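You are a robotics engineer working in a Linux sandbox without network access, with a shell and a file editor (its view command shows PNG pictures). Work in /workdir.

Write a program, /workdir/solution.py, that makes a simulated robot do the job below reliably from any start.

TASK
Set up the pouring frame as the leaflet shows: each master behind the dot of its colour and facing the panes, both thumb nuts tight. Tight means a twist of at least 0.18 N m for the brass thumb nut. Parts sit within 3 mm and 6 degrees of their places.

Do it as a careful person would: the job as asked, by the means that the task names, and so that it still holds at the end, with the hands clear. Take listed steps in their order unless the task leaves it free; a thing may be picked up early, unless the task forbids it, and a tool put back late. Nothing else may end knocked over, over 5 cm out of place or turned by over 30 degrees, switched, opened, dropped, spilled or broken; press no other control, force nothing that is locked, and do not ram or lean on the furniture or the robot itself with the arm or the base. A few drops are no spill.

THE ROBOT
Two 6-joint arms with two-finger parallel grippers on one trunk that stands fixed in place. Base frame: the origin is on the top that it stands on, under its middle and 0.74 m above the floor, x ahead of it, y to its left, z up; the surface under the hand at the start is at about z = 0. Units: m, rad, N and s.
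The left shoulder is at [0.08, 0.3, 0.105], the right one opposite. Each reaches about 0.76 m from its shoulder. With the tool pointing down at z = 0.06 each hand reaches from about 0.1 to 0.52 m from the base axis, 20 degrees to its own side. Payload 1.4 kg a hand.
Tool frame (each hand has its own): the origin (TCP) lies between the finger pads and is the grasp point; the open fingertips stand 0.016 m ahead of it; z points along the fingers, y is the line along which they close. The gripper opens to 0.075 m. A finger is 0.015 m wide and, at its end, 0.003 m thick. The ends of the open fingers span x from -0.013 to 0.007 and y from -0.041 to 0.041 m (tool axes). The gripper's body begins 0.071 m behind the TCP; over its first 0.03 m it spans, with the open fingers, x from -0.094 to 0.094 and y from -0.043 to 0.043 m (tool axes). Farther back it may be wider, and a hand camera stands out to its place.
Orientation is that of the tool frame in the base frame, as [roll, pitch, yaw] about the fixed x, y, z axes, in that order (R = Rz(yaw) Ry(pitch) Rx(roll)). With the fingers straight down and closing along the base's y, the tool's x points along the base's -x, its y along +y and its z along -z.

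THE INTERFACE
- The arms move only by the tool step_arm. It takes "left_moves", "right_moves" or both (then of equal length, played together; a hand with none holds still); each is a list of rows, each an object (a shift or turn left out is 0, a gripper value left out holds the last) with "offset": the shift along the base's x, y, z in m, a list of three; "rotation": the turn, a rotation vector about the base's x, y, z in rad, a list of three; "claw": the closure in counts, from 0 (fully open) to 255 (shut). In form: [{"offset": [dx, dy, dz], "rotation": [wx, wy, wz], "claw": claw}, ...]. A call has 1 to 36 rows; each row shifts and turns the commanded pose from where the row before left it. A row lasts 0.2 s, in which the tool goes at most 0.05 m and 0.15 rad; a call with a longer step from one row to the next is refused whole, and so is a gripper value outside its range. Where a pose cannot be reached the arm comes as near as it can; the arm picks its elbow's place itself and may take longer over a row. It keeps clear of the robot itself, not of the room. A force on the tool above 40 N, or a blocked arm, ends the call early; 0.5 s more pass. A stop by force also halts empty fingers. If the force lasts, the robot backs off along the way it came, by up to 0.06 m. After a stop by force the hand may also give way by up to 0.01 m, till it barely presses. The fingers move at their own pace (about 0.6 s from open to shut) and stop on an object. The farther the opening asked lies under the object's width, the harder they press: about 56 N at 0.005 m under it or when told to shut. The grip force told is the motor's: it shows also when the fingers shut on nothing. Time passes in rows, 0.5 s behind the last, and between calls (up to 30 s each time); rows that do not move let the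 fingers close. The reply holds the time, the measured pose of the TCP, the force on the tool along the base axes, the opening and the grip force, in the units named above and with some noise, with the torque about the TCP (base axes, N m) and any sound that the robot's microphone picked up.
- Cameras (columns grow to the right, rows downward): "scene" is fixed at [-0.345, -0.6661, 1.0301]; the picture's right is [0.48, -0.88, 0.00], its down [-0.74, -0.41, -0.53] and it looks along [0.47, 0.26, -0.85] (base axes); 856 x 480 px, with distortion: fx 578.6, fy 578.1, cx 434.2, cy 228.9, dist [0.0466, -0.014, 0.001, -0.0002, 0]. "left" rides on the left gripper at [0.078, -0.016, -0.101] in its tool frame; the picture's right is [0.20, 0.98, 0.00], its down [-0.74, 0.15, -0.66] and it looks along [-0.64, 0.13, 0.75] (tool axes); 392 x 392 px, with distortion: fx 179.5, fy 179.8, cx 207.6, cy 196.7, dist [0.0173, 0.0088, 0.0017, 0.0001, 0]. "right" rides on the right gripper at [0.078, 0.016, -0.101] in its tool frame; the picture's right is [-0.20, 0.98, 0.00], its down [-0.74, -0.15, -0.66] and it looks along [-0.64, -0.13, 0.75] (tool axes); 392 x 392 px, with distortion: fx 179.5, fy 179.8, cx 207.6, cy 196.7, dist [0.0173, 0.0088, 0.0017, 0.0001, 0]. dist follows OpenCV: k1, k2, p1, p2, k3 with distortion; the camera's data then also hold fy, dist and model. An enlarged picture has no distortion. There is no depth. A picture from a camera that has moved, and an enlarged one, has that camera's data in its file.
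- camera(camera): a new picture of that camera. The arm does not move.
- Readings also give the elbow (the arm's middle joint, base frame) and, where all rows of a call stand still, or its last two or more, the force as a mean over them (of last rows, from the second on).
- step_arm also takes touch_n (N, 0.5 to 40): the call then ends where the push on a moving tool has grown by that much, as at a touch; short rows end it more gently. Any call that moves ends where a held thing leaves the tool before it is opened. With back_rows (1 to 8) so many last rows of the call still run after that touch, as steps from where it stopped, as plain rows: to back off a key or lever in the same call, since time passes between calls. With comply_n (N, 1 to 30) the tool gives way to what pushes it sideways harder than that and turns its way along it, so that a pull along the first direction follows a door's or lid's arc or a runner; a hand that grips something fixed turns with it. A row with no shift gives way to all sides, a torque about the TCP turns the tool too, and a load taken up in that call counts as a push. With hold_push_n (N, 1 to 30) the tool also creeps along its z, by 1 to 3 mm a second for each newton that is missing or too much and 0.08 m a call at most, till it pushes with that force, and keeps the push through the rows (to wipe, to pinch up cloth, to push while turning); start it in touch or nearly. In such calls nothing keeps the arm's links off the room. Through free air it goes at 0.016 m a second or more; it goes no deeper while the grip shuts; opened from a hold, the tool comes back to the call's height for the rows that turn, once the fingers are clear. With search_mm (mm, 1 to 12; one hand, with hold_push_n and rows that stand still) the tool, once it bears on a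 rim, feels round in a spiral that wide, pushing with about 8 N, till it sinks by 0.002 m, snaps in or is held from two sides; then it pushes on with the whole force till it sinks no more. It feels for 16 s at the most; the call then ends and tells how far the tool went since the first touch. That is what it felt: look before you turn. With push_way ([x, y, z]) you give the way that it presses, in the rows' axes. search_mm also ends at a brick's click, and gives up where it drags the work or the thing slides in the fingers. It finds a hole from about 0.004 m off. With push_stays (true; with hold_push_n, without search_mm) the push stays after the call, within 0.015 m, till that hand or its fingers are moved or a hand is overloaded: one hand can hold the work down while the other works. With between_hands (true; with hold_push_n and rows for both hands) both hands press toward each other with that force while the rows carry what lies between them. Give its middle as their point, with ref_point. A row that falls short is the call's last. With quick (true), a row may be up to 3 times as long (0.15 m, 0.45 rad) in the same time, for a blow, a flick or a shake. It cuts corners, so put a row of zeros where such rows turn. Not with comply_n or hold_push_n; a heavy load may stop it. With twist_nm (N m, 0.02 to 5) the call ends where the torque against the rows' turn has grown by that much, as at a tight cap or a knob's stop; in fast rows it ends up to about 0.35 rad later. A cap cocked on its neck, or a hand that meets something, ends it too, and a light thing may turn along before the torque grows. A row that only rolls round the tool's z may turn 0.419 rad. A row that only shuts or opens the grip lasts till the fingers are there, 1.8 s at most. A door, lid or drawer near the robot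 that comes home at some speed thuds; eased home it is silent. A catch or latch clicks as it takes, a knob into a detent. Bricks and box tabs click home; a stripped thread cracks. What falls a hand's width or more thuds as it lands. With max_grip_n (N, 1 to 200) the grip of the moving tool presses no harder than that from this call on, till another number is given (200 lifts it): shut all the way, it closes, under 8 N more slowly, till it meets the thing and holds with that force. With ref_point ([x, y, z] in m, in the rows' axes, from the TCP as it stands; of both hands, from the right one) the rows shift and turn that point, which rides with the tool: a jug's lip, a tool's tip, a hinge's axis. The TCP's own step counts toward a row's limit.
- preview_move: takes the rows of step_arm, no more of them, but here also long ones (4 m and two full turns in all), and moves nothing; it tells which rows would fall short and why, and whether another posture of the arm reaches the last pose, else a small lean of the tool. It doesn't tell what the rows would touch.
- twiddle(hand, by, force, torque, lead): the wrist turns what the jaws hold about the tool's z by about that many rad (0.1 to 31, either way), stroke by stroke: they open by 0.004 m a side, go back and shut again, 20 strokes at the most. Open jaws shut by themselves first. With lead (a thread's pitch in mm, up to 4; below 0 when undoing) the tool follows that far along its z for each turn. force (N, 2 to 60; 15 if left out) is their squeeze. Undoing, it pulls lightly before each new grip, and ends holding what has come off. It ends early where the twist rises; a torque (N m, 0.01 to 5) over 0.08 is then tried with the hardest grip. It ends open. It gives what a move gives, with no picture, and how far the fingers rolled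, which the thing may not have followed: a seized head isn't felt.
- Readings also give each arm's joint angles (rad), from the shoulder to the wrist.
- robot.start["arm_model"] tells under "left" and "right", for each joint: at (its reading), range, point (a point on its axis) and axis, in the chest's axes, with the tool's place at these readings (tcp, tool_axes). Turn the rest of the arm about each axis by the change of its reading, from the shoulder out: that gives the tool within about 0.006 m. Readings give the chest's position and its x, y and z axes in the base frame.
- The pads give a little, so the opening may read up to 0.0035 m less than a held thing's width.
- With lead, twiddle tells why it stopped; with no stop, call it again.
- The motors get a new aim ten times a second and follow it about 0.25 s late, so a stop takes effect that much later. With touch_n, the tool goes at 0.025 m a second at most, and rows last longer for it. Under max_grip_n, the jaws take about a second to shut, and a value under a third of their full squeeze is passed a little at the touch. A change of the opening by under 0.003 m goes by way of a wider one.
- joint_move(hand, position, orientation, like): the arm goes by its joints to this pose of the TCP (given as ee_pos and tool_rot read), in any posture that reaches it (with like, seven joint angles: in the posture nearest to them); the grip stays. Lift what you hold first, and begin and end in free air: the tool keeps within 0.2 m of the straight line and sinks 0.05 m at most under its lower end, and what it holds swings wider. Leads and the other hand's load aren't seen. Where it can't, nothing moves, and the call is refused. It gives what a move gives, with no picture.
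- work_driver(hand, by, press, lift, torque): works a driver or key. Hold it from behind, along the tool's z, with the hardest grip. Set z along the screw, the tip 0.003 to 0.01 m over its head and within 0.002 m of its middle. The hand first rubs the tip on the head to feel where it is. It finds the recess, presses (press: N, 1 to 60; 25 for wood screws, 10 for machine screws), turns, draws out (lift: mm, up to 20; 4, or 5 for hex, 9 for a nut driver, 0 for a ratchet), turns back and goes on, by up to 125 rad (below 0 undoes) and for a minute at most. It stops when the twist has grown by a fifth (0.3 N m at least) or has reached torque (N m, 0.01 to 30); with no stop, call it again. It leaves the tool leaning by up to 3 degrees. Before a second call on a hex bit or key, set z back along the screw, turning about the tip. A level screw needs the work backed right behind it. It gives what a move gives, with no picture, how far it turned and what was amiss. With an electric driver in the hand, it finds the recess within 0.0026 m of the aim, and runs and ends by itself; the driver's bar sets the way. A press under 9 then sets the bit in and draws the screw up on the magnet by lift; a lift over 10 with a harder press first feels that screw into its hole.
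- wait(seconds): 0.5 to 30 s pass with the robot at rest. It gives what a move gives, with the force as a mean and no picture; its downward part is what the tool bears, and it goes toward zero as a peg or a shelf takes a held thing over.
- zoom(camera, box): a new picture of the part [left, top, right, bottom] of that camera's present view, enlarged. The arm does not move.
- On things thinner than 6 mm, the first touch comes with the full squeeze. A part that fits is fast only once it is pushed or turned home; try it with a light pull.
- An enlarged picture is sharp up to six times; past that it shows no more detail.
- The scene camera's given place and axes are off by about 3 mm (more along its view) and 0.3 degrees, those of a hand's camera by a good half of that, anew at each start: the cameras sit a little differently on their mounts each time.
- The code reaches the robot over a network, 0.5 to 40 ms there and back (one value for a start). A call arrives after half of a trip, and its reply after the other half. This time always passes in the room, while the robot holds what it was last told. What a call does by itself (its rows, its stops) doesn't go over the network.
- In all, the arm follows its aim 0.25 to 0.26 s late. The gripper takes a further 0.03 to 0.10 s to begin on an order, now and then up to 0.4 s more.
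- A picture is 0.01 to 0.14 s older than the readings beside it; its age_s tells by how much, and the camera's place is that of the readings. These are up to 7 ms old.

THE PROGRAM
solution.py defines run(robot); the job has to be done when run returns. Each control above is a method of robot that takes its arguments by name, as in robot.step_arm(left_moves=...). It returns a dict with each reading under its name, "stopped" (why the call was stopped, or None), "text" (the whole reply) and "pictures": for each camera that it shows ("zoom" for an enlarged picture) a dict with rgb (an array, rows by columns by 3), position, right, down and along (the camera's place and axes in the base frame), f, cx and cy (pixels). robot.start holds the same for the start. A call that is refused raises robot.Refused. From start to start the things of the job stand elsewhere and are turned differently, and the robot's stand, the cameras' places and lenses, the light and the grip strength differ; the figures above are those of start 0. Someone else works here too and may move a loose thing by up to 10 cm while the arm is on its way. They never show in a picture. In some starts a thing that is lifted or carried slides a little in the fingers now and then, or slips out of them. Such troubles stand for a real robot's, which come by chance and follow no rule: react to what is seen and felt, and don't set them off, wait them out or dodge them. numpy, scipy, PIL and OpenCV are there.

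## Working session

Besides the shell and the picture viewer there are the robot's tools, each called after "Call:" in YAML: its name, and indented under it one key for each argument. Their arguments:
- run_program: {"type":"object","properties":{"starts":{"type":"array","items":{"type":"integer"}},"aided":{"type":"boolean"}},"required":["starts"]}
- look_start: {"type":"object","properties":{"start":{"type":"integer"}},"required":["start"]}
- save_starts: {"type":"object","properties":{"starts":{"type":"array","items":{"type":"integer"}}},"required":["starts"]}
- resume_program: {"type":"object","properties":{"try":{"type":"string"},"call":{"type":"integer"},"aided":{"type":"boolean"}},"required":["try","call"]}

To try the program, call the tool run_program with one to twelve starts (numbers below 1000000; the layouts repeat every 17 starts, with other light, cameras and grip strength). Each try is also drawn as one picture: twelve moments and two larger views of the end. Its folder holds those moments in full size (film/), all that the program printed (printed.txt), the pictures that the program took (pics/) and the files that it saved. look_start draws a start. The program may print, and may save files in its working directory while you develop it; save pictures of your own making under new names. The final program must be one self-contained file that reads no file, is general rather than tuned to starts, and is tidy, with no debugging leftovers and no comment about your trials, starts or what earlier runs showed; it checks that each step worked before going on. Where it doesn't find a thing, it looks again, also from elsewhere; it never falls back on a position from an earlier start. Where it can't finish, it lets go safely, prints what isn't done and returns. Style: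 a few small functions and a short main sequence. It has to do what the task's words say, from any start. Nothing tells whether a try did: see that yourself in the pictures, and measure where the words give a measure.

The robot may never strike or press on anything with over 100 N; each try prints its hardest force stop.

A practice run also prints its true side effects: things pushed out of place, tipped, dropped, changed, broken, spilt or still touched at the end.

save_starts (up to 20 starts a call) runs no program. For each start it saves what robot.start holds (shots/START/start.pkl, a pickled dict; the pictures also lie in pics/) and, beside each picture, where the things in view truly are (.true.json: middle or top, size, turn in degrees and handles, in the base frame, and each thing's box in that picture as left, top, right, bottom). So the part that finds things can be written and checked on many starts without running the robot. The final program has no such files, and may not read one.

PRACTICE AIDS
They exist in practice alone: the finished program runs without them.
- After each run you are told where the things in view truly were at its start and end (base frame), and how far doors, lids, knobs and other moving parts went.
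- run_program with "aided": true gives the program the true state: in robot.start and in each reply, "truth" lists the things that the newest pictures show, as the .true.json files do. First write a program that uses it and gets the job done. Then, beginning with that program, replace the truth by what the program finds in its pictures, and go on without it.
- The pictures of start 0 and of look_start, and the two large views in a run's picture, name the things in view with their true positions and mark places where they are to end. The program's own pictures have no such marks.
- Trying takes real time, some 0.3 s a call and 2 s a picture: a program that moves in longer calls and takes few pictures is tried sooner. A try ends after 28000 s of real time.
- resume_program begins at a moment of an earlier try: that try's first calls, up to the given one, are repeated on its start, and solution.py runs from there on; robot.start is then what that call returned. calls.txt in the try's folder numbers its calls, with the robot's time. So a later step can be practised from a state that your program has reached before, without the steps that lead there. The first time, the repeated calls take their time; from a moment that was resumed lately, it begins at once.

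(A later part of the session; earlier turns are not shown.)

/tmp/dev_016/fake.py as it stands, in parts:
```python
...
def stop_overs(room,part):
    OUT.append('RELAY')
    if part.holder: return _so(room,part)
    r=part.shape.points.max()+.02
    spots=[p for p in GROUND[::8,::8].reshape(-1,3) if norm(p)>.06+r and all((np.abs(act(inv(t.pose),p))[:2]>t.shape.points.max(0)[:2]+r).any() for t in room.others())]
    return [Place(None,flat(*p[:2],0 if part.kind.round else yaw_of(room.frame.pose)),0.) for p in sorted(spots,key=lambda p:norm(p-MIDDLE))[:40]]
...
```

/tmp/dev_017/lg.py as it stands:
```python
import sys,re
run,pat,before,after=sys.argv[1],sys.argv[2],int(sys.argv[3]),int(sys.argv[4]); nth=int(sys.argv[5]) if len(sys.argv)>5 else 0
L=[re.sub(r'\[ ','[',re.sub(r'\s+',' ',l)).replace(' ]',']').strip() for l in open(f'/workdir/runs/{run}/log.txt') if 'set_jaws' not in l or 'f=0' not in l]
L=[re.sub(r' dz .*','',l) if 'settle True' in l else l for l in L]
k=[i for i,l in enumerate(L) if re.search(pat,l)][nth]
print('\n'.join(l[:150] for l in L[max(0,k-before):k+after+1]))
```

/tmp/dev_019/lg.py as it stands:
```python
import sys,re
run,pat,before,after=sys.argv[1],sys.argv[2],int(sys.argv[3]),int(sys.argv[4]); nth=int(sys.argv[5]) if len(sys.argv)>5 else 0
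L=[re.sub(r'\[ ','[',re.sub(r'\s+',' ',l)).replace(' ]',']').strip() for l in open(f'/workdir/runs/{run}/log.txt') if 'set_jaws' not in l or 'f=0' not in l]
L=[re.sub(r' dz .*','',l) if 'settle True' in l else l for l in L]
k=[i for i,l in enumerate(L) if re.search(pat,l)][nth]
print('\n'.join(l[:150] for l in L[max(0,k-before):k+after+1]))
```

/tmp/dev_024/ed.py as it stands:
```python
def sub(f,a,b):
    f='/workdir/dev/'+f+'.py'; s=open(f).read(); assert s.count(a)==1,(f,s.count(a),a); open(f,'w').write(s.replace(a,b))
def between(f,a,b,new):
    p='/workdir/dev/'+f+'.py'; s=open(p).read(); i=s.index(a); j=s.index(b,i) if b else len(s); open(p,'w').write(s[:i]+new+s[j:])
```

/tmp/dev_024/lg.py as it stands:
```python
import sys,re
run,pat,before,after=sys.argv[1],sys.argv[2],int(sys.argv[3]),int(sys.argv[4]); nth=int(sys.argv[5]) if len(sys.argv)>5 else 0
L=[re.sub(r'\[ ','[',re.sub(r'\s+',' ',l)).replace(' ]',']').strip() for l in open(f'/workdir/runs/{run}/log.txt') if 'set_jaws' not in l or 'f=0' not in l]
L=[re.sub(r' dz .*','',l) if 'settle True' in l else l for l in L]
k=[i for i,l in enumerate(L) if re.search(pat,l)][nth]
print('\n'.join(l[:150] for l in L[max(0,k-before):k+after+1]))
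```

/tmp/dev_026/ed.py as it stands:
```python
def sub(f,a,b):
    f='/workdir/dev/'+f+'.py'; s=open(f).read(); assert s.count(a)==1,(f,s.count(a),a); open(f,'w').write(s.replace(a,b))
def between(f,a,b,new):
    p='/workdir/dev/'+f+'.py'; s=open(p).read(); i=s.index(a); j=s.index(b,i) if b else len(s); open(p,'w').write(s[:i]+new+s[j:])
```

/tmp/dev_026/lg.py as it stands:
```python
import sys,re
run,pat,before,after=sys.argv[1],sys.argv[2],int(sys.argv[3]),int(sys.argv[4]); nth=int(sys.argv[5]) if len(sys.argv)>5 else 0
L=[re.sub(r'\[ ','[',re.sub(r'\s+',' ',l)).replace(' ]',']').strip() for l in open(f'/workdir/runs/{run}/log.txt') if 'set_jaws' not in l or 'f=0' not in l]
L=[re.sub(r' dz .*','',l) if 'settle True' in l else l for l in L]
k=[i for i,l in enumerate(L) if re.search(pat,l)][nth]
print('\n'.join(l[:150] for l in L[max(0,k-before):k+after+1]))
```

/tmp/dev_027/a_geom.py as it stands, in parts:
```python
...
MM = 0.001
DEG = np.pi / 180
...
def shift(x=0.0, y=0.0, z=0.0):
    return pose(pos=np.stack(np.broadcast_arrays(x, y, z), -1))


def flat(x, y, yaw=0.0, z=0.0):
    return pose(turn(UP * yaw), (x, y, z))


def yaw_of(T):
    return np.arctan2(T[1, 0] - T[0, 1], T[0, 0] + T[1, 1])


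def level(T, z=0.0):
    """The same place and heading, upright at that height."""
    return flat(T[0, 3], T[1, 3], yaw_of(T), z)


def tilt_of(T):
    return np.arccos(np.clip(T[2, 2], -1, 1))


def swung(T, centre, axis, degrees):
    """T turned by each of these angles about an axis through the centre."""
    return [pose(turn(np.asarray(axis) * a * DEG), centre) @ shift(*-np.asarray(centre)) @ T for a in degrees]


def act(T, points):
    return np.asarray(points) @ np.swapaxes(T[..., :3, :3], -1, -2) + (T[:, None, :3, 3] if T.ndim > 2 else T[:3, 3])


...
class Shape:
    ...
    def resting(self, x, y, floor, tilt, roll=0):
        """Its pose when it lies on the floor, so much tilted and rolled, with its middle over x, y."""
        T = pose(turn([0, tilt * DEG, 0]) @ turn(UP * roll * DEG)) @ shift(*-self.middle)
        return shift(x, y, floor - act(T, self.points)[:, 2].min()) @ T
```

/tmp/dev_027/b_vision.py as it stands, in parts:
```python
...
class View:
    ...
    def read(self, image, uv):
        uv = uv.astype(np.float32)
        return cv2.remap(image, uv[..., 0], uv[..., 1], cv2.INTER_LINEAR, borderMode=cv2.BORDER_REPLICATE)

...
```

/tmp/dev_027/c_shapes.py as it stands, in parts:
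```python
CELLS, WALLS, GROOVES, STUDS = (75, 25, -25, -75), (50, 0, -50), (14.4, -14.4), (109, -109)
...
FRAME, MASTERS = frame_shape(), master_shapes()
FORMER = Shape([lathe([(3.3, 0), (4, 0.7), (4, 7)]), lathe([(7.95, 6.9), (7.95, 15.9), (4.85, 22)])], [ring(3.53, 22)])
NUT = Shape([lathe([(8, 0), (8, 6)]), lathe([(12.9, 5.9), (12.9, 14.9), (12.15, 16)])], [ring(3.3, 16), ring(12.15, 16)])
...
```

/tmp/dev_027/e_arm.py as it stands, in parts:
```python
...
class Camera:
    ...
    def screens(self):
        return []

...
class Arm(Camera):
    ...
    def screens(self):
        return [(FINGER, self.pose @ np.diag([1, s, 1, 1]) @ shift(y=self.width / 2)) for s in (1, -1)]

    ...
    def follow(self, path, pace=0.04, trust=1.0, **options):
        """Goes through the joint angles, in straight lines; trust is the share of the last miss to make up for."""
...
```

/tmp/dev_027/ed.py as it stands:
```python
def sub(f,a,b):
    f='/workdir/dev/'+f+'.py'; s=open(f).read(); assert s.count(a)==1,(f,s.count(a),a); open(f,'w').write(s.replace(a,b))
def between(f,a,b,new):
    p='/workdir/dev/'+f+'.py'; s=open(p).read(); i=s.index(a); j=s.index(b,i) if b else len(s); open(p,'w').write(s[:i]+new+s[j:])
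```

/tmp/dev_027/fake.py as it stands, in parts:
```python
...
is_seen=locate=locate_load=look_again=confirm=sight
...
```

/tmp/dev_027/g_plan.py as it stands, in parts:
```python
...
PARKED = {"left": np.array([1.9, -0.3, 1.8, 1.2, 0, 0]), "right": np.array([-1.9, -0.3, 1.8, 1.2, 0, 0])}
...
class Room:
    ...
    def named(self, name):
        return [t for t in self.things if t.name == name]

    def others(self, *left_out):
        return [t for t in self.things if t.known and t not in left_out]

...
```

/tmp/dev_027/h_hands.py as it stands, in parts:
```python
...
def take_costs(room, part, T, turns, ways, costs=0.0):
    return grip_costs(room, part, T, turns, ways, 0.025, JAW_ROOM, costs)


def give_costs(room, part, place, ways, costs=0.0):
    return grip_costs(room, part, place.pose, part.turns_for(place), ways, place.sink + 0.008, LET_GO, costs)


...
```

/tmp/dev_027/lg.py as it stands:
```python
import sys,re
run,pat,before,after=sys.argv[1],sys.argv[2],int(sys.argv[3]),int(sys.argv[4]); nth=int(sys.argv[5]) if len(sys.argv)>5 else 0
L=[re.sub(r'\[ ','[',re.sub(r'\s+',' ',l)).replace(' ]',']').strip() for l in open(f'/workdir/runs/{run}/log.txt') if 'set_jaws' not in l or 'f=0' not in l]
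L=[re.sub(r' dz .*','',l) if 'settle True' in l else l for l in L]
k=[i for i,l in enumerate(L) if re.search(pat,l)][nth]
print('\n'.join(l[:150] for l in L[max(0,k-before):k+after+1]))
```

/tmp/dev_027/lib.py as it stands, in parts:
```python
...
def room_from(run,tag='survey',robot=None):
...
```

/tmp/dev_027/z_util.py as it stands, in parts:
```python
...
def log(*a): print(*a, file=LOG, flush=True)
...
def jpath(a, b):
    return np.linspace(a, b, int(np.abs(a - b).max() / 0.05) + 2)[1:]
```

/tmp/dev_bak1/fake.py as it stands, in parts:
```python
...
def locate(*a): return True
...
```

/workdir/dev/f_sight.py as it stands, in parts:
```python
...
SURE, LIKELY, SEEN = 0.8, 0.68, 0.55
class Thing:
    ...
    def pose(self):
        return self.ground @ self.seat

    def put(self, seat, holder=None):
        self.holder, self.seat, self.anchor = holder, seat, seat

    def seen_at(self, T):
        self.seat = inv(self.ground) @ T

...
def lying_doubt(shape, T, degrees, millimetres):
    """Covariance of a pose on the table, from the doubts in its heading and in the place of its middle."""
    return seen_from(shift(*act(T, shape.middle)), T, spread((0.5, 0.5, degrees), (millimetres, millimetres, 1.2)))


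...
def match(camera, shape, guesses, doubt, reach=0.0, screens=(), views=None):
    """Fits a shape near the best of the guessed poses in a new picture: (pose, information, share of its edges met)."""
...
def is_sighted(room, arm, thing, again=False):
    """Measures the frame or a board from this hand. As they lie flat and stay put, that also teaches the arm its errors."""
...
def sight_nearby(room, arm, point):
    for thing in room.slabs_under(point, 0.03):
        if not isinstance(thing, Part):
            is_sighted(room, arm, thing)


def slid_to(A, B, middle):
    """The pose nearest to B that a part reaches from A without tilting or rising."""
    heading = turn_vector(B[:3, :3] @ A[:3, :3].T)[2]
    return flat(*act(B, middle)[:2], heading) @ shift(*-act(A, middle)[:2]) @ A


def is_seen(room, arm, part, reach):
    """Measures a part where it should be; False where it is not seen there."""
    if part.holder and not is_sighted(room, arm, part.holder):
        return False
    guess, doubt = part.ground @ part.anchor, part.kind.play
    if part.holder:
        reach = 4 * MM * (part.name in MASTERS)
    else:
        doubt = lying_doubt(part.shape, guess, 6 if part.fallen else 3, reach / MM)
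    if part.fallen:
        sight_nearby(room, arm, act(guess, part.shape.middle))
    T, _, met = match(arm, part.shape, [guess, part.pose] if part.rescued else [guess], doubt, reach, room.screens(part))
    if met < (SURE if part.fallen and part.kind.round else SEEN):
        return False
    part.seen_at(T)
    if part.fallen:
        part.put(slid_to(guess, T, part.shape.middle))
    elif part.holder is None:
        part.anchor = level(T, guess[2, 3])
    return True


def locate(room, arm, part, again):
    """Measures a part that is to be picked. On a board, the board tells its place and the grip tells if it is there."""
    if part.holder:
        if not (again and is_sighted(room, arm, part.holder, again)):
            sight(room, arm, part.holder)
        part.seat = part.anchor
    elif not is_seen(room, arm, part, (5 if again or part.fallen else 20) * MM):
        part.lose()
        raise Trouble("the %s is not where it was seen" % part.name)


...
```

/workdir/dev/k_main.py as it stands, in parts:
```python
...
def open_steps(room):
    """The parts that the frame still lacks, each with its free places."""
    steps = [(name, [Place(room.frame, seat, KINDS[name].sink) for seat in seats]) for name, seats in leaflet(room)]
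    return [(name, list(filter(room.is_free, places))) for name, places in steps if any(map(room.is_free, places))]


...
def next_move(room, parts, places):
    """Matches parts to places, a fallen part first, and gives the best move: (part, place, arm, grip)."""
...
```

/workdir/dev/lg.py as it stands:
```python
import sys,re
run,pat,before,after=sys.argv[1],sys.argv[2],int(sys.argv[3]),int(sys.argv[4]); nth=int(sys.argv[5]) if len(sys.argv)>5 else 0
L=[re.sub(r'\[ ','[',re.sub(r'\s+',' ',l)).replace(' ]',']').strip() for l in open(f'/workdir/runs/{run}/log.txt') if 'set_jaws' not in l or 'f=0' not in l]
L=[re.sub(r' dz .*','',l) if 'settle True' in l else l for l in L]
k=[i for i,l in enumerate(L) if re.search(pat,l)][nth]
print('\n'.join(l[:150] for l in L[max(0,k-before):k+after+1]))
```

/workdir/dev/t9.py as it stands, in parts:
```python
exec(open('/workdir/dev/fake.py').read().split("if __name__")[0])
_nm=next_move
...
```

```bash
cd /workdir; sed -n 150,404p dev/i_find.py | grep -v "^$" | sed '/^def watch_load/,/park(room, \[other\])/d'
```

```text
    """Enlarges a guessed place, tries each thing there, the plainest ways first, and takes note of the best match."""
    ways = sorted([(thing, starts) for thing in things for starts in stances(thing, guess)], key=lambda way: len(way[1]))
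    view, tries = camera.view(np.vstack([act(T, thing.shape.points) for thing, starts in ways for T in starts]), 15 * MM), []
    for thing, starts in ways if view else ():
        upright, shape = tilt_of(starts[0]) < 20 * DEG, thing.shape.joined(room.riders(thing))
        if len(starts) <= 5 or max((met for met, _, _ in tries), default=0) < (SURE if thing.near is None else 0.9):
            doubt = lying_doubt(shape, starts[0], 4, 8) + seen_from(camera.pose, starts[0], camera.doubt) / 2
            reach = 15 * MM if thing.name in SLAB_TINTS and upright else np.clip(shape.length / 2.6, 9 * MM, 31 * MM)
            T, _, met = match(camera, shape, starts, doubt if upright else loose_doubt(shape, 7, 6), reach,
                              room.screens(thing, starts[0]), [view])
            tries.append((met * credit(view, camera.eye, thing, T), thing.name, level(T, guess[2, 3]) if upright else T))
    if tries:
        take_note(room, *max(tries, key=lambda attempt: attempt[0]))
def take_note(room, met, name, T):
    """Keeps a match where it betters what is known; two boards can't be in one place."""
    rivals = [t for t in room.named(name) if t.holder is None]
    close = [t for t in room.others() if norm((t.pose - T)[:2, 3]) < (55 if name in BOARDS else 25 if t.name == name else 15) * MM]
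    thing = min([t for t in rivals if t in close] or rivals, key=lambda t: t.met)
    clashes = [t for t in close if t is not thing and t.holder is None and (t.name in BOARDS) == (name in BOARDS) and t.name != "plate"]
    if met > max(thing.met, LIKELY, *(t.met for t in clashes)):
        for other in clashes:
            other.lose()
        thing.put(T)
        thing.met = met
def scan(room, camera, wanted):
    """Searches one wide picture for the wanted things that are not yet sure."""
    view, eye = camera.view(), camera.eye
    tint = table_tints(view, eye)
    room.green += (from_above(view, eye, tint, [TABLE_TINT], 0) > 0.9) - from_above(view, eye, tint, [WOOD], 0).round()
    for thing in [t for t in wanted if t.name in SLAB_TINTS and not t.sure]:
        for guess in slab_guesses(view, eye, tint, thing):
            taken = any(t.met > 0.9 and t.name != "plate" for t in room.slabs_under(guess[:3, 3], 5 * MM))
            if not taken and (thing is room.frame or is_on_table(room, guess)):
                recognise(room, camera, guess, [thing])
    parts = list({t.name: t for t in wanted if t.name not in SLAB_TINTS and not t.sure}.values())
    for guess in part_guesses(room, view, eye, tint, parts[0]) if parts else ():
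        if not all(t.sure for t in wanted) and is_on_table(room, guess, 0.02 * (parts[0].near is not None)):
            recognise(room, camera, guess, parts)
def lookouts(room, arm, points, ways=(-UP,)):
    """Joint angles, well clear of everything, at which the hand camera sees the points past the fingers; the best first."""
    points = np.atleast_2d(points)
    bearing = np.arctan2(*(points.mean(0) - BASES[arm.name])[1::-1])
    q = np.random.default_rng(0).uniform([bearing - 1, -0.9, 0.6, 0.4, -1, -1.8], [bearing + 1, 1.0, 2.2, 1.35, 1, 1.8], (20000, 6))
    T = arm.truth.tool(q)
    eye = T @ arm.mount
    seen, ray = act(inv(eye), points), points.mean(0) - eye[:, :3, 3]
    far, hidden = norm(ray, axis=1), (np.abs(seen[..., :2] / seen[..., 2:] - (0, -0.6)) > (0.95, 0.42)).any(2).mean(1)
    cost = 4 * (1 - seen.mean(1) @ unit((0, -0.4, 1)) / far) + 3 * (1 - np.inner(ray, ways).max(1) / far)
    cost += 20 * (far - 0.36) ** 2 + hidden
    order = [k for k in cost.argsort() if T[k, 2, 3] > 0.17 and leeway(q[k]) > 0.15][:500]
    gaps, behind = room.gaps(arm, q[order], FULLY_OPEN)
    return q[order][(gaps.min(1) > 0.03) & (behind < -0.02)]
def look_at(room, arm, point, ways=(-UP,)):
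    for q in lookouts(room, arm, point, ways)[:1]:
        travel(room, arm, q)
def laid_flat(part, T, floor):
    """The pose nearest to T in which the part lies at rest on that floor."""
    tilt = min(part.kind.rests, key=lambda rest: abs(rest - tilt_of(T) / DEG))
    return flat(*act(T, part.shape.middle)[:2], np.arctan2(T[1, 2], T[0, 2])) @ part.shape.resting(0, 0, floor, tilt)
def examine(room, part):
    """Looks from four sides whether a fallen part leans on something or lies flat; forgets it where neither is borne out."""
    shape, middle = part.shape, act(part.pose, part.shape.middle)
    arm, floors, doubt = room.nearest_arm(middle), room.floors(middle) * (shape is not PLATE), loose_doubt(shape, 9, 7)
    poses = [part.pose] + [laid_flat(part, part.pose, floor) for floor in floors]
    mets = np.zeros((4, len(poses)))
    for n, side in enumerate(((1, 0), (-1, 0), (0, 1), (0, -1))):
        look_at(room, arm, middle, [unit((*side, -1.7))])
        sight_nearby(room, arm, middle)
        view = arm.view(np.vstack([act(T, shape.points) for T in poses]), 16 * MM)
        for k, T in enumerate(poses if view else ()):
            swings = swung(T, act(T, shape.middle), UP if k else T[:3, 1], (0, -12, 12, -24, 24) if n < 2 else (0,))
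            T, info, met = match(arm, shape, swings, lying_doubt(shape, T, 6, 7) if k else doubt, 12 * MM, room.screens(part), [view])
            mets[n, k] = met * credit(view, arm.eye, part, T)
            if mets[n, k] > SEEN:
                poses[k] = laid_flat(part, T, floors[k - 1]) if k else T
                doubt = doubt if k else inv(inv(doubt) + info) + loose_doubt(shape, 2, 1.2)
    merits = np.sort(mets, 0)[1:].mean(0) - 0.05 * (np.arange(len(poses)) == 0)
    T = poses[merits.argmax()]
    low = act(T, shape.points)[:, 2].min()
    drop = min((low - floor for floor in room.floors(middle)), key=abs)
    part.met = float(merits.max() > 0.6 and low > -6 * MM)
    part.put(shift(z=-drop if abs(drop) < 4 * MM else max(-low, 0)) @ T if part.met else None)
def find(room, wanted):
    """Looks for things from one place after another, first near where they were lost, till all are sure."""
    near = wanted[0].near
    spots = SURVEY if near is None else sorted(SURVEY + [near] + [near + 0.1 * unit(MIDDLE - near)], key=lambda spot: norm(spot - near))
    for rank, spot in itertools.product((0, 25), spots):
        if all(t.met >= (LIKELY if rank else SURE) for t in wanted):
            break
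        arm, seats = room.nearest_arm(spot), [t.seat for t in wanted]
        for q in lookouts(room, arm, spot)[rank + 4 * room.attempt:][:1]:
            travel(room, arm, q)
            scan(room, arm, wanted)
        if rank:
            scan(room, room.scene, wanted)
        for thing, seat in zip(wanted, seats):
            if thing.known and thing.fallen and thing.seat is not seat:
                examine(room, thing)
def is_seen_from_above(room, arm, part):
    """Looks from up to four sides whether a part is where it should be."""
    for q in lookouts(room, arm, part.pose[:3, 3])[:80:20]:
        travel(room, arm, q)
        if is_seen(room, arm, part, 5 * MM):
            return True
    return False
def is_in_a_haunt(room, part):
    """Looks whether a lost part has stayed in, or slid into, a place on its board or on the frame."""
    while part.haunts:
        place = part.haunts.pop()
        if place.holder:
            part.put(place.seat, place.holder)
            if is_seen_from_above(room, room.nearest_arm(part.pose[:3, 3]), part):
                return True
            part.put(None)
    return False
def check_frame(room):
    """Looks whether the masters, and the formers without one, still stand in the frame."""
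    for part in room.things[::-1]:
        if part.holder is room.frame and part.name in ("former", *MASTERS):
            bare = room.is_free(Place(room.frame, shift(z=13 * MM) @ part.anchor, 0.0))
            if bare and not is_seen_from_above(room, room.nearest_arm(part.pose[:3, 3]), part):
                part.lose()
def find_lost(room):
    """Finds anew the frame and the boards that are in doubt, and the parts that are lost; gives what it looked for."""
    lost = [thing for thing in room.things if thing.holder is None and thing.met < LIKELY]
    for thing in lost:
        if not isinstance(thing, Part) or not is_in_a_haunt(room, thing) and thing.kind.rests:
            find(room, [thing])
    return lost
def look_again(room):
    """Finds what is lost; where a part may have fallen on the open frame, also what it has knocked out."""
    lost = [thing for thing in find_lost(room) if thing.near is not None and (not thing.known or thing.fallen)]
    if room.named("plate")[0].holder is None and any(room.frame in room.slabs_under(thing.near, 0.06) for thing in lost):
        check_frame(room)
        find_lost(room)
def calibrate(room, arm):
    """Sights the frame in several postures, as unlike as can be."""
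    frame, corners = room.frame, act(room.frame.anchor, FRAME.boxes[0])
    taken = [lookouts(room, arm, corners)[0]]
    while len(arm.truth.sightings) < 6 and len(taken) < 12:
        travel(room, arm, taken[-1])
        if not arm.truth.sightings:
            anchor, frame.met = frame.anchor, 0.0
            scan(room, arm, [frame])
            if frame.met:
                arm.truth.learn(arm.q, anchor @ inv(frame.pose) @ arm.pose, spread(4, 25))
            frame.put(anchor)
        is_sighted(room, arm, frame)
        choices = lookouts(room, arm, corners)[:80]
        taken.append(choices[norm((choices[:, None] - taken) * (2, 2, 2, 2, 1.5, 0.7), axis=2).min(1).argmax()])
    frame.met = 1.0
def recentre(room):
    """Corrects the frame's place so that, measured from it, the arms stand where they are known to."""
    left, right = (arm.truth.stand[:3, 3] for arm in room.arms)
    change = shift(BASES["left"][0]) @ inv(flat(*(left + right)[:2] / 2, np.arctan2(*(left - right)[:2] * (-1, 1))))
    room.frame.put(change @ room.frame.anchor)
    for arm in room.arms:
        arm.truth.sightings = [(q, change @ T, weight) for q, T, weight in arm.truth.sightings]
        arm.truth.refit()
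def colours_on(room, thing, patches, colours):
    """Which of the four colours each of four patches on the thing has; turns the thing about where only that fits."""
    arm = room.nearest_arm(thing.pose[:3, 3])
    for q in lookouts(room, arm, act(thing.pose, thing.shape.boxes[0]))[:40:5]:
        travel(room, arm, q)
        view = is_sighted(room, arm, thing) and arm.view(act(thing.pose, thing.shape.points), 30 * MM)
        for half in (np.eye(4), flat(0, 0, np.pi)) if view else ():
            uv = view.pixels(act(inv(arm.eye) @ thing.pose @ half, patches))
            seen = np.median(view.read(table_tints(view, arm.eye), uv), 1)
            unlike = norm((seen[:, None] - list(colours.values())) * (1, 0.6, 0.1), axis=2)
            order = linear_sum_assignment(unlike)[1]
            if unlike[range(4), order].max() < 0.3:
                thing.put(thing.anchor @ half)
                return [list(colours)[k] for k in order]
    thing.mistrust()
    raise Trouble("the colours on the %s are not clear" % thing.name)
def get_bearings(room):
    """Finds the frame, and measures the arms and the fixed camera against it."""
    scan(room, room.scene, [room.frame])
    find(room, [room.frame])
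    if not room.frame.known:
        raise Trouble("the frame is not found")
    for arm in room.arms[::-1]:
        calibrate(room, arm)
    recentre(room)
    T, _, met = match(room.scene, FRAME, [room.frame.anchor], spread((0.3, 0.3, 1), (10, 10, 0.5)), 25 * MM)
    if met > LIKELY:
        room.scene.wide.T = room.frame.anchor @ inv(level(T)) @ room.scene.pose
def survey(room):
    """Finds the other things, and the colours of the frame's dots and of the masters."""
    find(room, [t for t in room.things if t.holder is None])
    for board in BOARDS:
        if not room.named(board)[0].known:
            raise Trouble("the %s is not found" % board)
    room.back = max(act(t.pose, t.shape.points)[:, 0].max() for t in room.others() if t.name in SLAB_TINTS) + 0.02
    room.dots = colours_on(room, room.frame, np.array([ring(3, DECK, DOTS, y) for y in CELLS]), DOT_TINTS)
    board, seats = room.named("master board")[0], [room.named(name)[0].seat for name in MASTERS]
    hoops = np.array([act(seat, slab(disc(10.4, 28.7), 0.7)) for seat in seats])
    for name, seat in zip(colours_on(room, board, hoops, MASTER_TINTS), seats):
        room.named(name)[0].lodge(seat, board)
```

```bash
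cd /workdir; python3 dev/lg.py 027_start8 'TROUBLE the former is not where' 8 0 1; python3 dev/lg.py 027_start8 'TROUBLE the former is not where' 5 0 2;  python3 dev/lg.py 027_start8 'TROUBLE the former is not where' 5 0 3; echo; python3 dev/lg.py 027_start8 'TROUBLE the nut is not where' 6 0;  python3 dev/lg.py 027_start8 'TROUBLE the fingers missed the nut' 9 0; echo; python3 dev/lg.py 027_start8 'cannot take the posture' 12 0; echo;  python3 dev/lg.py 027_start16 'TROUBLE the fingers missed the gold' 7 0;python3 dev/lg.py 027_start16 'TROUBLE the fingers missed the gold' 7 0 1; python3 dev/lg.py 027_start9 'TROUBLE the fingers missed the copper' 8 0; echo; python3 dev/lg.py 027_start0 'TROUBLE the fingers missed the div' 16 0; python3 dev/lg.py 027_start0 'TROUBLE the fingers missed the div' 10 12 1
```

```text
#301 left FRAME met 0.95 [0.5 0.1 0.3 0.8 1.1 1.2] at [308. 178. 19.]
#302 left FORMER met 1.00 [0.1 0. -0.6 0.3 -0. -0.1] at [312. 251. 22.]
check_frame []
found former 1.00 (array([403., 83., 9.]), 98)
look_again t 863.0
detour cost 44 tilt 90 at [208. -77. 8.]
== former [0.4 0.07 0.01] left lean 90 w 22 at [2. -1. 11.] t 865.8
#303 left FORMER met 0.73 [-1.2 0.2 -0.1 0.7 -0.2 -1.1] at [403. 82. 8.]
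!! TROUBLE the former is not where it was seen in pick t 885.2
found former 1.00 (array([403., 83., 9.]), 98)
look_again t 913.9
detour cost 47 tilt 90 at [182. 22. 8.]
== former [0.4 0.07 0.01] left lean 97 w 16 at [3. 0. 12.] t 916.7
#326 left FORMER met 0.76 [-0.8 0.2 -0.1 0.5 -1.3 0.6] at [404. 84. 8.]
!! TROUBLE the former is not where it was seen in pick t 942.5
detour cost 50 tilt 90 at [182. 22. 8.]
== former [0.4 0.07 0.01] right lean 113 w 16 at [5. -0. 15.] t 976.6
#346 right FORMER met 0.91 [0.3 0.2 0.1 0.4 -0.9 0.4] at [404. 83. 8.]
settle True t=1017 miss [-0.1 0. -0.2 0.5 0.1 -0.8]
#347 right FORMER met 0.80 [0.1 0.2 0. 0.5 -0.5 -1.1] at [404. 82. 9.]
!! TROUBLE the former is not where it was seen in pick t 1017.3

found nut 1.00 (array([225., -189., 13.]), 90)
found nut 0.00 None
look_again t 1620.7
== nut [0.22 -0.18 0.01] right lean 82 w 26 at [1. 0. 11.] t 1620.7
#1033 right MASTER_BOARD met 0.94 [-0.1 -0.6 -0.1 2.1 -1.1 0.3] at [294. -98. 7.]
#1034 right NUT met 0.75 [0.2 0.1 -0. -1.2 0.9 1.2] at [226. -190. 14.]
!! TROUBLE the nut is not where it was seen in pick t 1641.3
look_again t 1758.8
== nut [0.22 -0.18 0.01] right lean 52 w 26 at [0. 0. 11.] t 1758.8
#1263 right MASTER_BOARD met 0.84 [-0.2 0.1 -0.1 0.2 -0.8 0.] at [293. -98. 6.]
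#1264 right NUT met 0.85 [0.3 -0.2 0. -1. -0.7 0.2] at [225. -190. 14.]
settle True t=1784 miss [-0.2 -0.3 -0.1 -0.4 0.1 -0.6]
#1265 right MASTER_BOARD met 0.77 [-0.1 0.2 0.3 -0.8 1.1 0.4] at [292. -97. 7.]
#1266 right NUT met 0.87 [-0.3 -0.1 -0. -1.1 0.2 -0.9] at [225. -189. 14.]
settle True t=1786 miss [-0.1 0.2 0.3 0. -0.1 -0.3]
settle False t=1794 miss [0.5 -0.6 -0.2 1.7 1.6 3.1] dz +4.7 +4.3 +3.8 +3.8 +3.7 +3.6 +3.5 +3.4 +3.2 +3.1
!! TROUBLE the fingers missed the nut in pick t 1798.5

== nut [0.23 -0.19 0.] right lean 23 w 26 at [0. 0. 10.] t 1287.3
#617 right NUT met 0.88 [-0.1 0. -0.5 -20.7 -1.3 0.9] at [209. -192. 9.]
NOTE {'right hand out of reach, approached as far as the arm can': "row 6 (row 6: the arm would meet the robot's body; short by 0.01 m and 0.0 rad)"}
NOTE {'right hand out of reach, approached as far as the arm can': "row 1 (row 1: the arm would meet the robot's body; short by 0.011 m and 0.0 rad)"}
NOTE {'right hand out of reach, approached as far as the arm can': "row 1 (row 1: the arm would meet the robot's body; short by 0.011 m and 0.0 rad)"}
NOTE {'right hand out of reach, approached as far as the arm can': "row 1 (row 1: the arm would meet the robot's body; short by 0.011 m and 0.0 rad)"}
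NOTE {'right hand out of reach, approached as far as the arm can': "row 1 (row 1: the arm would meet the robot's body; short by 0.01 m and 0.0 rad)"}
NOTE {'right hand out of reach, approached as far as the arm can': "row 1 (row 1: the arm would meet the robot's body; short by 0.011 m and 0.0 rad)"}
NOTE {'right hand out of reach, approached as far as the arm can': "row 1 (row 1: the arm would meet the robot's body; short by 0.01 m and 0.0 rad)"}
NOTE {'right hand out of reach, approached as far as the arm can': "row 1 (row 1: the arm would meet the robot's body; short by 0.011 m and 0.0 rad)"}
NOTE {'right hand out of reach, approached as far as the arm can': "row 1 (row 1: the arm would meet the robot's body; short by 0.01 m and 0.0 rad)"}
NOTE {'right hand out of reach, approached as far as the arm can': "row 1 (row 1: the arm would meet the robot's body; short by 0.01 m and 0.0 rad)"}
!! TROUBLE the right arm cannot take the posture in settle t 1318.5

#1871 right MASTER_BOARD met 0.93 [-0.1 0.1 0.1 -0.3 1.7 -0.2] at [161. 9. 6.]
#1872 right gold met 0.89 [0.1 0. -0. -1.5 0.5 -1.] at [148. 115. 6.]
settle True t=1457 miss [-0.2 -0.2 0.2 0.4 0.2 0.3]
#1873 right MASTER_BOARD met 0.95 [0.1 -0. -0.1 -0. 0.1 -0.3] at [161. 9. 6.]
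#1874 right gold met 0.91 [0. -0. -0. -1.8 0. 0.1] at [148. 115. 6.]
settle True t=1458 miss [-0.2 -0. 0. 0.3 -0.2 0.3]
settle False t=1465 miss [-0.1 -0.3 0.2 0.1 0. 5.1] dz +5.9 +5.8 +5.6 +5.4 +5.3 +5.2 +5.1 +4.9 +5.0 +5.1
!! TROUBLE the fingers missed the gold in pick t 1469.5
#1888 left MASTER_BOARD met 0.95 [-0.3 0. 0. -0.6 -0.2 0.6] at [160. 7. 7.]
#1889 left gold met 0.89 [-0.1 0. -0. -1.6 -1.3 -1.7] at [148. 113. 6.]
settle True t=1536 miss [0. 0.1 -0.3 0.2 -0.3 0.7]
#1890 left MASTER_BOARD met 0.96 [-0.2 -0. 0.1 0.2 0.5 0.7] at [160. 8. 7.]
#1891 left gold met 0.88 [-0.1 0. 0. -1.5 0.2 0.3] at [148. 113. 6.]
settle True t=1538 miss [0. 0. -0.2 -0.2 -0.6 0.7]
settle False t=1545 miss [0.2 0.5 0.2 -0.4 -0.9 3.2] dz +6.9 +6.6 +6.3 +5.4 +3.9 +3.8 +3.8 +3.7 +3.5 +3.2
!! TROUBLE the fingers missed the gold in pick t 1549.1
== copper [0.26 -0.13 0.] left lean 82 w 22 at [3. 0. 29.] t 1114.3
#365 left copper met 0.59 [1.1 -0.2 -0. 1.1 -1.1 -1.4] at [282. -110. 2.]
settle True t=1142 miss [0.1 0.2 -0.2 0.2 -0.3 -0.8]
#366 left copper met 0.56 [0.4 -0.2 0. 0.9 1.2 -0.3] at [281. -110. 2.]
settle True t=1144 miss [0.2 0.1 0. -0.6 0. -0.5]
settle True t=1144 miss [0.2 0.1 0. 0.2 0.8 -0.2]
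TRUTH copper stone master [0.297, -0.104, 0.004] 86 -133.0
set_jaws 0.0 -> 0.1 f=42
!! TROUBLE the fingers missed the copper in pick t 1149.4

push lag [0.57 1.13 4.23] on frame [71.42 202.69 14.2]
push lag [0.05 0.41 2.02] on frame [71.07 201.82 6.23]
push lag [0.71 0.54 4.2] on frame [71.72 201.92 4.35]
TRUTH aluminium divider [0.322, -0.062, 0.044] 173 -174.0
#376 right DIVIDER_BOARD met 0.89 [-0. 0.2 0.5 1.1 0.6 0.1] at [331. -65. 7.]
#377 right DIVIDER met 0.86 [-0.1 6.5 -0.6 5.4 -1.8 -1.7] at [321. -62. 42.]
confirm divider true-believed [7.28 -2.6 2.] tilt 173 span 80/79.8 at [65. 202. 42.] mytilt 6.5
== divider [0.33 -0.06 0.] right lean 8 w 6 at [0. 0. 67.] t 851.7
#378 right DIVIDER_BOARD met 0.79 [-0.2 0.2 -0.7 0.5 1.7 -0.7] at [331. -67. 6.]
settle True t=865 miss [-0.1 -0.1 0. -0.2 -0. 0.1]
#379 right DIVIDER_BOARD met 0.79 [-0.1 -0.1 0. 0.6 -0.9 0.7] at [330. -66. 7.]
settle True t=866 miss [-0. -0. -0.1 -0. -0.3 -0.5]
TRUTH aluminium divider [0.322, -0.062, 0.043] 173 -174.0
TRUTH aluminium divider [0.323, -0.062, 0.043] 173 -174.0
settle False t=874 miss [0.4 -0. 0. -0.2 -0.5 8.8] dz +16.5 +16.0 +15.4 +15.0 +14.6 +13.9 +10.5 +9.9 +9.0 +8.8
set_jaws 20.0 -> 20.1 f=2
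!! TROUBLE the fingers missed the divider in pick t 876.4
TRUTH aluminium divider [0.269, -0.067, 0.044] 174 -174.0
TRUTH aluminium divider [0.269, -0.067, 0.043] 173 -174.0
TRUTH aluminium divider [0.27, -0.067, 0.043] 173 -174.0
TRUTH aluminium divider [0.329, -0.061, 0.044] 180 -173.0
STOP stopped in row 1 (right hand): the force on the tool passed its limit at 41 N (the readings are from after the stop); the commanded pose is now t
NOTE {'stops so far': '1, the hardest at 41 N', 'stopped in row 1 (right hand)': 'the force on the tool passed its limit at 41 N (the readings are fro
settle False t=1190 miss [1. 0.4 0.2 -1. -4.4 17.5] dz +16.8 +15.9 +15.1 +14.7 +11.6 +10.3 +10.0 +9.7 +9.6 +17.5
TRUTH aluminium divider [0.27, -0.066, 0.044] 173 -174.0
NOTE {'stops so far': '1, the hardest at 41 N'}
NOTE {'stops so far': '1, the hardest at 41 N'}
!! TROUBLE the fingers missed the divider in pick t 1192.7
NOTE {'stops so far': '1, the hardest at 41 N'}
NOTE {'stops so far': '1, the hardest at 41 N'}
NOTE {'stops so far': '1, the hardest at 41 N'}
NOTE {'stops so far': '1, the hardest at 41 N'}
#578 right DIVIDER_BOARD met 0.83 [0.2 0.2 -0.1 -1.2 0.2 0.3] at [335. -66. 7.]
#579 right DIVIDER met 0.07 [0. 0.3 0. 0. 0. -0.] at [279. -69. 44.]
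NOTE {'stops so far': '1, the hardest at 41 N'}
NOTE {'stops so far': '1, the hardest at 41 N'}
#580 right DIVIDER_BOARD met 0.80 [-0.1 -0. 0.2 0.7 0.6 -0.] at [334. -66. 7.]
#581 right DIVIDER met 0.06 [0. 0.4 -0. 0.2 -0.2 0.] at [278. -69. 44.]
NOTE {'stops so far': '1, the hardest at 41 N'}
#582 right DIVIDER_BOARD met 0.83 [-0.1 -0.1 0.1 2.3 -2.3 -0.2] at [331. -64. 6.]
```

```bash
cd /workdir; cat dev/fake.py | cut -c1-250; python3 - <<'E'
import re,glob
for f in sorted(glob.glob('runs/02[1-7]_*/log.txt')):
    L=[re.sub(r'\[ ','[',re.sub(r'\s+',' ',l)).replace(' ]',']').strip() for l in open(f)]
    idx=[i for i,l in enumerate(L) if l.startswith('== ')]+[len(L)]
    for a,b in zip(idx,idx[1:]):
        m=re.match(r'== (former|nut) .* lean (\d+) w (\d+)',L[a])
        if not m or int(m[2])<46: continue
        mets=[]
        for l in L[a:b]:
            q=re.match(r'#\d+ \w+ (FORMER|NUT) met ([\d.]+)',l)
            if q: mets.append(float(q[2]))
            if l.startswith('!!') or l.startswith('set_jaws 0.0') : break
        if mets and min(mets)<.81: print(f[5:-8],m[1],mets,l[:60])
E
```

```text
# offline check of planning only: perfect robot, no pictures.  args: starts (>=100: jittered variants of start%17... ) or run names
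exec(open('/workdir/dev/lib.py').read())
import json,time,glob,builtins
NAMES={'sprue former':'former','band master':'gold','signet master':'silver','stone master':'copper','heart master':'teal','aluminium divider':'divider','clear pane':'pane','top plate':'plate','thumb nut':'nut'}
class Fake:
    class Refused(Exception): pass
    def __init__(s,start): s.start=start; s.r={k:v for k,v in start.items() if k!='pictures'}; s.r['stopped']=None; s.rows=0; s.hold=.026
    def step_arm(s,**k):
        for h in BASES:
            for row in k.get(h+'_moves',[]):
                s.rows+=1
                assert norm(row.get('offset',0))<=.05 and norm(row.get('rotation',0))<=.15, row
                s.r[h+'_ee_pos']=np.array(s.r[h+'_ee_pos'])+row.get('offset',0)
                s.r[h+'_tool_rot']=(Rotation.from_rotvec(row.get('rotation',[0,0,0]))*Rotation.from_euler('xyz',s.r[h+'_tool_rot'])).as_euler('xyz')
                if 'claw' in row: s.r[h+'_gripper_width']=max(.075*(1-row['claw']/255),s.hold if row['claw']==255 else 0)
        return dict(s.r)
def sight(*a): return True
is_seen=locate=locate_load=look_again=confirm=sight
def lower(arm,goal,*e): arm.glide(goal@inv(arm.load.seat)); return True
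def stroke(arm,nut,tools,*a): OUT.append('%s%dx%d'%(arm.name[0].upper(),np.degrees(np.arccos(-tools[0][2,2])),len(tools))); return .1
def height_error(*a): return 0
def watch_load(*a): pass
def bare_spots(room,part):
    r=norm(part.shape.points-part.shape.middle,axis=1).max()+.02
    spots=[p for p in GROUND[::8,::8].reshape(-1,3) if norm(p-MIDDLE)<.25 and norm(p)>.06+r and all((np.abs(act(inv(t.pose),p))[:2]>t.shape.points.max(0)[:2]+r).any() for t in room.others(part) if not t.holder)]
    return sorted(spots,key=lambda p:norm(p-MIDDLE))[:120]
_detour=detour
def detour(*a):
    c,s=_detour(*a); OUT.append('RELAY%.0f'%(tilt_of(s.pose)/DEG)); return c,s
_route=Room.route; OUT=[]
def route(self,arm,goal):
    names=['own','baseL','footL','baseR','footR','o1','o2','o3','p0','p1','p2','p3','p4','p5','table']+[t.name for t in self.others(arm.load) for _ in t.shape.boxes]
    try: path,pace=_route(self,arm,goal)
    except Trouble:
        g=self.gaps(arm,np.array([arm.q,goal]),arm.width,arm.load)[0]; OUT.append('FAIL%s%s'%([names[k] for k in g.argmin(1)],g.min(1)*1e3)); raise
    g,b=self.gaps(arm,path,arm.width,arm.load); i,k=np.unravel_index(g.argmin(),g.shape)
    if g.min()<.004: OUT.append('[%s %.0f @%d/%d]'%(names[k],g.min()*1e3,i,len(path)))
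    if b.max()>.03: OUT.append('[back %.0f]'%(b.max()*1e3))
    return path,pace
Room.route=route
_pick=pick
def pick(room,arm,part,grip):
    arm.robot.hold=grip[1]; OUT.append('%s:%s%d'%(part.name[:2],arm.name[0].upper(),np.degrees(np.arccos(-grip[0][2,2])))+('!' if grip[2]>3.9 else '')); _pick(room,arm,part,grip); arm.robot.hold0=grip[1]
def world(s):
    rng=np.random.default_rng(s); jit=s>=17; s%=17
    robot=Fake(pickle.load(open(f'shots/{s}/start.pkl','rb'))); room=Room(robot); tr={}
    for p in room.things: p.put(None)
    for c in ('scene','left','right'):
        for t in json.load(open(f'shots/{s}/pics/000_{c}.true.json'))['things']: tr[(t['name'],*t['centre'])]=t
    W=flat(*rng.normal(0,.012,2)*jit,rng.normal(0,.02)*jit)
    for t in tr.values():
        if 'pouring frame'==t['name']: room.frame.put(W@truth_pose(t))
        for k,n in NAMES.items():
            if k in t['name'] and not t['tilt']: [p for p in room.named(n) if p.seat is None][0].put(W@truth_pose(t,0 if n=='divider' else 90))
    for b,ps,x in (('master board',[room.named(n)[0] for n in MASTERS],-.0242),('divider board',room.named('divider'),0),('pane board',room.named('pane'),0)):
        ok=[p for p in ps if p.seat is not None]
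        if len(ok)<len(ps): ps[2].put(ok[0].pose@inv(ok[1].pose)@ok[0].pose if len(ok)==2 and ok[0].pose[0,3]>ok[1].pose[0,3] else ok[1].pose@inv(ok[0].pose)@ok[1].pose)
        B=room.named(b)[0]; B.put(flat(*np.mean([p.pose[:2,3] for p in ps],0),yaw_of(ps[0].pose))@shift(x))
        for p in ps: p.lodge(inv(B.pose)@p.pose,B)
    if room.named('plate')[0].seat is None: room.named('plate')[0].put(room.frame.pose@shift(.12))
    for p in room.things:
        while p.seat is None:
            q=np.array([rng.uniform(.1,.45),room.frame.pose[1,3]-rng.uniform(.2,.5),0])
            if norm(q-BASES['right'])>.14 and norm(q)>.11 and all((np.abs(act(inv(t.pose),q))[:2]>t.shape.points.max(0)[:2]+.035).any() for t in room.others()): p.put(flat(*q[:2]))
        p.met=1
    room.back=max(act(t.pose,t.shape.points)[:,0].max() for t in room.others() if t.name in SLAB_TINTS)+.02; room.dots=['silver','gold','copper','teal']
    for a in room.arms:
        if jit: a.truth.adopt(rng.normal(0,.7,len(a.truth.SIZES))*np.r_[np.ones(12),.1,.1,.3,np.ones(6)])
    return robot,room
if __name__=='__main__':
  for s in sys.argv[1:]:
    if '_' in s: room=room_from(s,robot=Fake); robot=room.scene.robot
    else: robot,room=world(int(s))
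    for a in room.arms: a.follow(jpath(a.q,PARKED[a.name]))
    t0=time.time(); OUT.clear()
    def persist(room,step,*a): return step(room,*a)
    try:
        assemble(room)
        for n in room.named('nut'): tighten(room,n)
    except Trouble as e: OUT.append('XXX(%s)'%e)
    print(s,*[o for i,o in enumerate(OUT) if o!=OUT[i-1] or ':' in o],'%.0fs'%(time.time()-t0),flush=True)
021_start3 former [0.13] !! TROUBLE the former is not where it was seen in pick t 171
021_start3 former [0.24] !! TROUBLE the former is not where it was seen in pick t 179
021_start6 former [0.54] !! TROUBLE the former is not where it was seen in pick t 172
022_start1 former [0.73] !! TROUBLE the former is not where it was seen in pick t 365
023_start11 former [0.93, 0.76] !! TROUBLE the former is not where it was seen in pick t 571
023_start6 nut [0.83, 0.8] !! TROUBLE the nut is not where it was seen in pick t 1793.9
023_start7 nut [0.8, 0.87] set_jaws 0.0 -> 24.6 f=58
027_start8 former [0.73] !! TROUBLE the former is not where it was seen in pick t 885
027_start8 former [0.76] !! TROUBLE the former is not where it was seen in pick t 942
027_start8 former [0.91, 0.8] !! TROUBLE the former is not where it was seen in pick t 101
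027_start8 former [0.74] !! TROUBLE the former is not where it was seen in pick t 109
027_start8 nut [0.75] !! TROUBLE the nut is not where it was seen in pick t 1641.3
```

```bash
cd /workdir; python3 - <<'E'
import sys; sys.path.insert(0,'/workdir/dev')
from ed import *
between('f_sight','def is_seen(','def locate(','''def is_seen(room, arm, part, reach):
    """Measures a part where it should be; False where it is not seen there."""
    if part.holder and not is_sighted(room, arm, part.holder):
        return False
    guess, doubt, on_board = part.ground @ part.anchor, part.kind.play, part.holder not in (None, room.frame)
    guesses = [guess] + [part.pose] * part.rescued + swung(guess, guess[:3, 3], guess[:3, 1], (-7, 7)) * on_board
    if part.holder:
        reach = 4 * MM * (on_board or part.name in MASTERS)
    else:
        doubt = lying_doubt(part.shape, guess, 6 if part.fallen else 3, reach / MM)
    if part.fallen:
        sight_nearby(room, arm, act(guess, part.shape.middle))
    T, _, met = match(arm, part.shape, guesses, doubt, reach, room.screens(part))
    if met < (LIKELY if part.fallen and part.kind.round else SEEN):
        return False
    part.seen_at(T)
    if part.fallen:
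        part.put(slid_to(guess, T, part.shape.middle))
    elif part.holder is None:
        part.anchor = level(T, guess[2, 3])
    elif on_board and tilt_of(T) > 4 * DEG:
        part.anchor = part.seat
    return True


''')
E
grep -n "is_seen(" dev/[a-k]_*.py; cat > dev/q2.py <<'E'
exec(open('/workdir/dev/fake.py').read().split("if __name__")[0])
room=room_from('027_start9',robot=Fake)
for a in room.arms: a.follow(jpath(a.q,PARKED[a.name]))
for p,y in zip(room.named('former'),CELLS): p.put(shift(0,y*MM,9*MM),room.frame)
print(room.frame.pose[:3,3],np.degrees(yaw_of(room.frame.pose)),room.dots,[(t.name,t.pose[:2,3].round(3)) for t in room.others() if not t.holder])
s=room.named('silver')[0]
for yaw in (0,90,180,270):
    s.put(flat(.195,-.037,yaw*DEG)@s.shape.resting(0,0,0,87)); s.met=1
    t0=time.time(); OUT.clear()
    r=next_move(room,[s],open_steps(room)[0][1]); print(yaw,r[1].pose[:3,3],tilt_of(r[1].pose)/DEG,r[2].name,OUT,time.time()-t0)
pl=open_steps(room)[0][1]
g=give_costs(room,s,pl[0],s.kind.rescues); print('gives',np.isfinite(g).sum(1))
for k,st in enumerate(stop_overs(room,s)):
    if not st: continue
    tilt=tilt_of(st[0].pose); ways=s.kind.rescues if tilt>DEG else s.kind.grips
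    on=give_costs(room,s,pl[0],ways)
    print(k,len(st),'onward',np.isfinite(on).sum(1),[(int(np.isfinite(take_costs(room,s,x.pose,s.kind.turns,ways,on)).sum()),int(np.isfinite(give_costs(room,s,x,s.kind.rescues)).sum())) for x in st[:30]])
E
python3 dev/q2.py
```

```text
dev/f_sight.py:172:def is_seen(room, arm, part, reach):
dev/f_sight.py:203:    elif not is_seen(room, arm, part, (5 if again or part.fallen else 20) * MM):
dev/h_hands.py:127:            if not is_seen(room, arm, former, 0.0):
dev/i_find.py:268:        if is_seen(room, arm, part, 5 * MM):
dev/k_main.py:94:    if not (is_seen(room, arm, part, 5 * MM) or is_seen_from_above(room, arm, part)):
[ 0.36 -0.02  0.  ] 3.140168335220724 ['silver', 'gold', 'copper', 'teal'] [('frame', array([ 0.36, -0.02])), ('master board', array([ 0.23, -0.32])), ('divider board', array([0.2, 0.1])), ('pane board', array([ 0.42, -0.32])), ('plate', array([0.48, 0.04])), ('nut', array([ 0.2 , -0.46])), ('nut', array([ 0.42, -0.47]))]
0 [ 0.16 -0.06  0.  ] 87.0 right ['RELAY87'] 2.1657869815826416
90 [ 0.24 -0.03  0.  ] 87.0 left ['RELAY87'] 1.7907698154449463
180 [ 0.21 -0.05  0.  ] 87.0 right ['RELAY87'] 2.126948118209839
270 [0.16 0.02 0.  ] 87.0 left ['RELAY87'] 1.9044973850250244
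gives [46 45]
0 9 onward [4 4] [(4, 203), (4, 177), (0, 164), (0, 135), (0, 182), (0, 183), (3, 170), (4, 179), (3, 137)]
1 60 onward [46 45] [(0, 246), (0, 228), (0, 155), (0, 214), (0, 238), (0, 206), (0, 136), (0, 182), (0, 227), (0, 239), (0, 224), (0, 118), (0, 164), (0, 276), (0, 140), (0, 177), (0, 236), (0, 145), (0, 240), (0, 191), (0, 109), (0, 260), (0, 149), (0, 107), (0, 145), (0, 167), (0, 157), (0, 202), (0, 187), (0, 196)]
```

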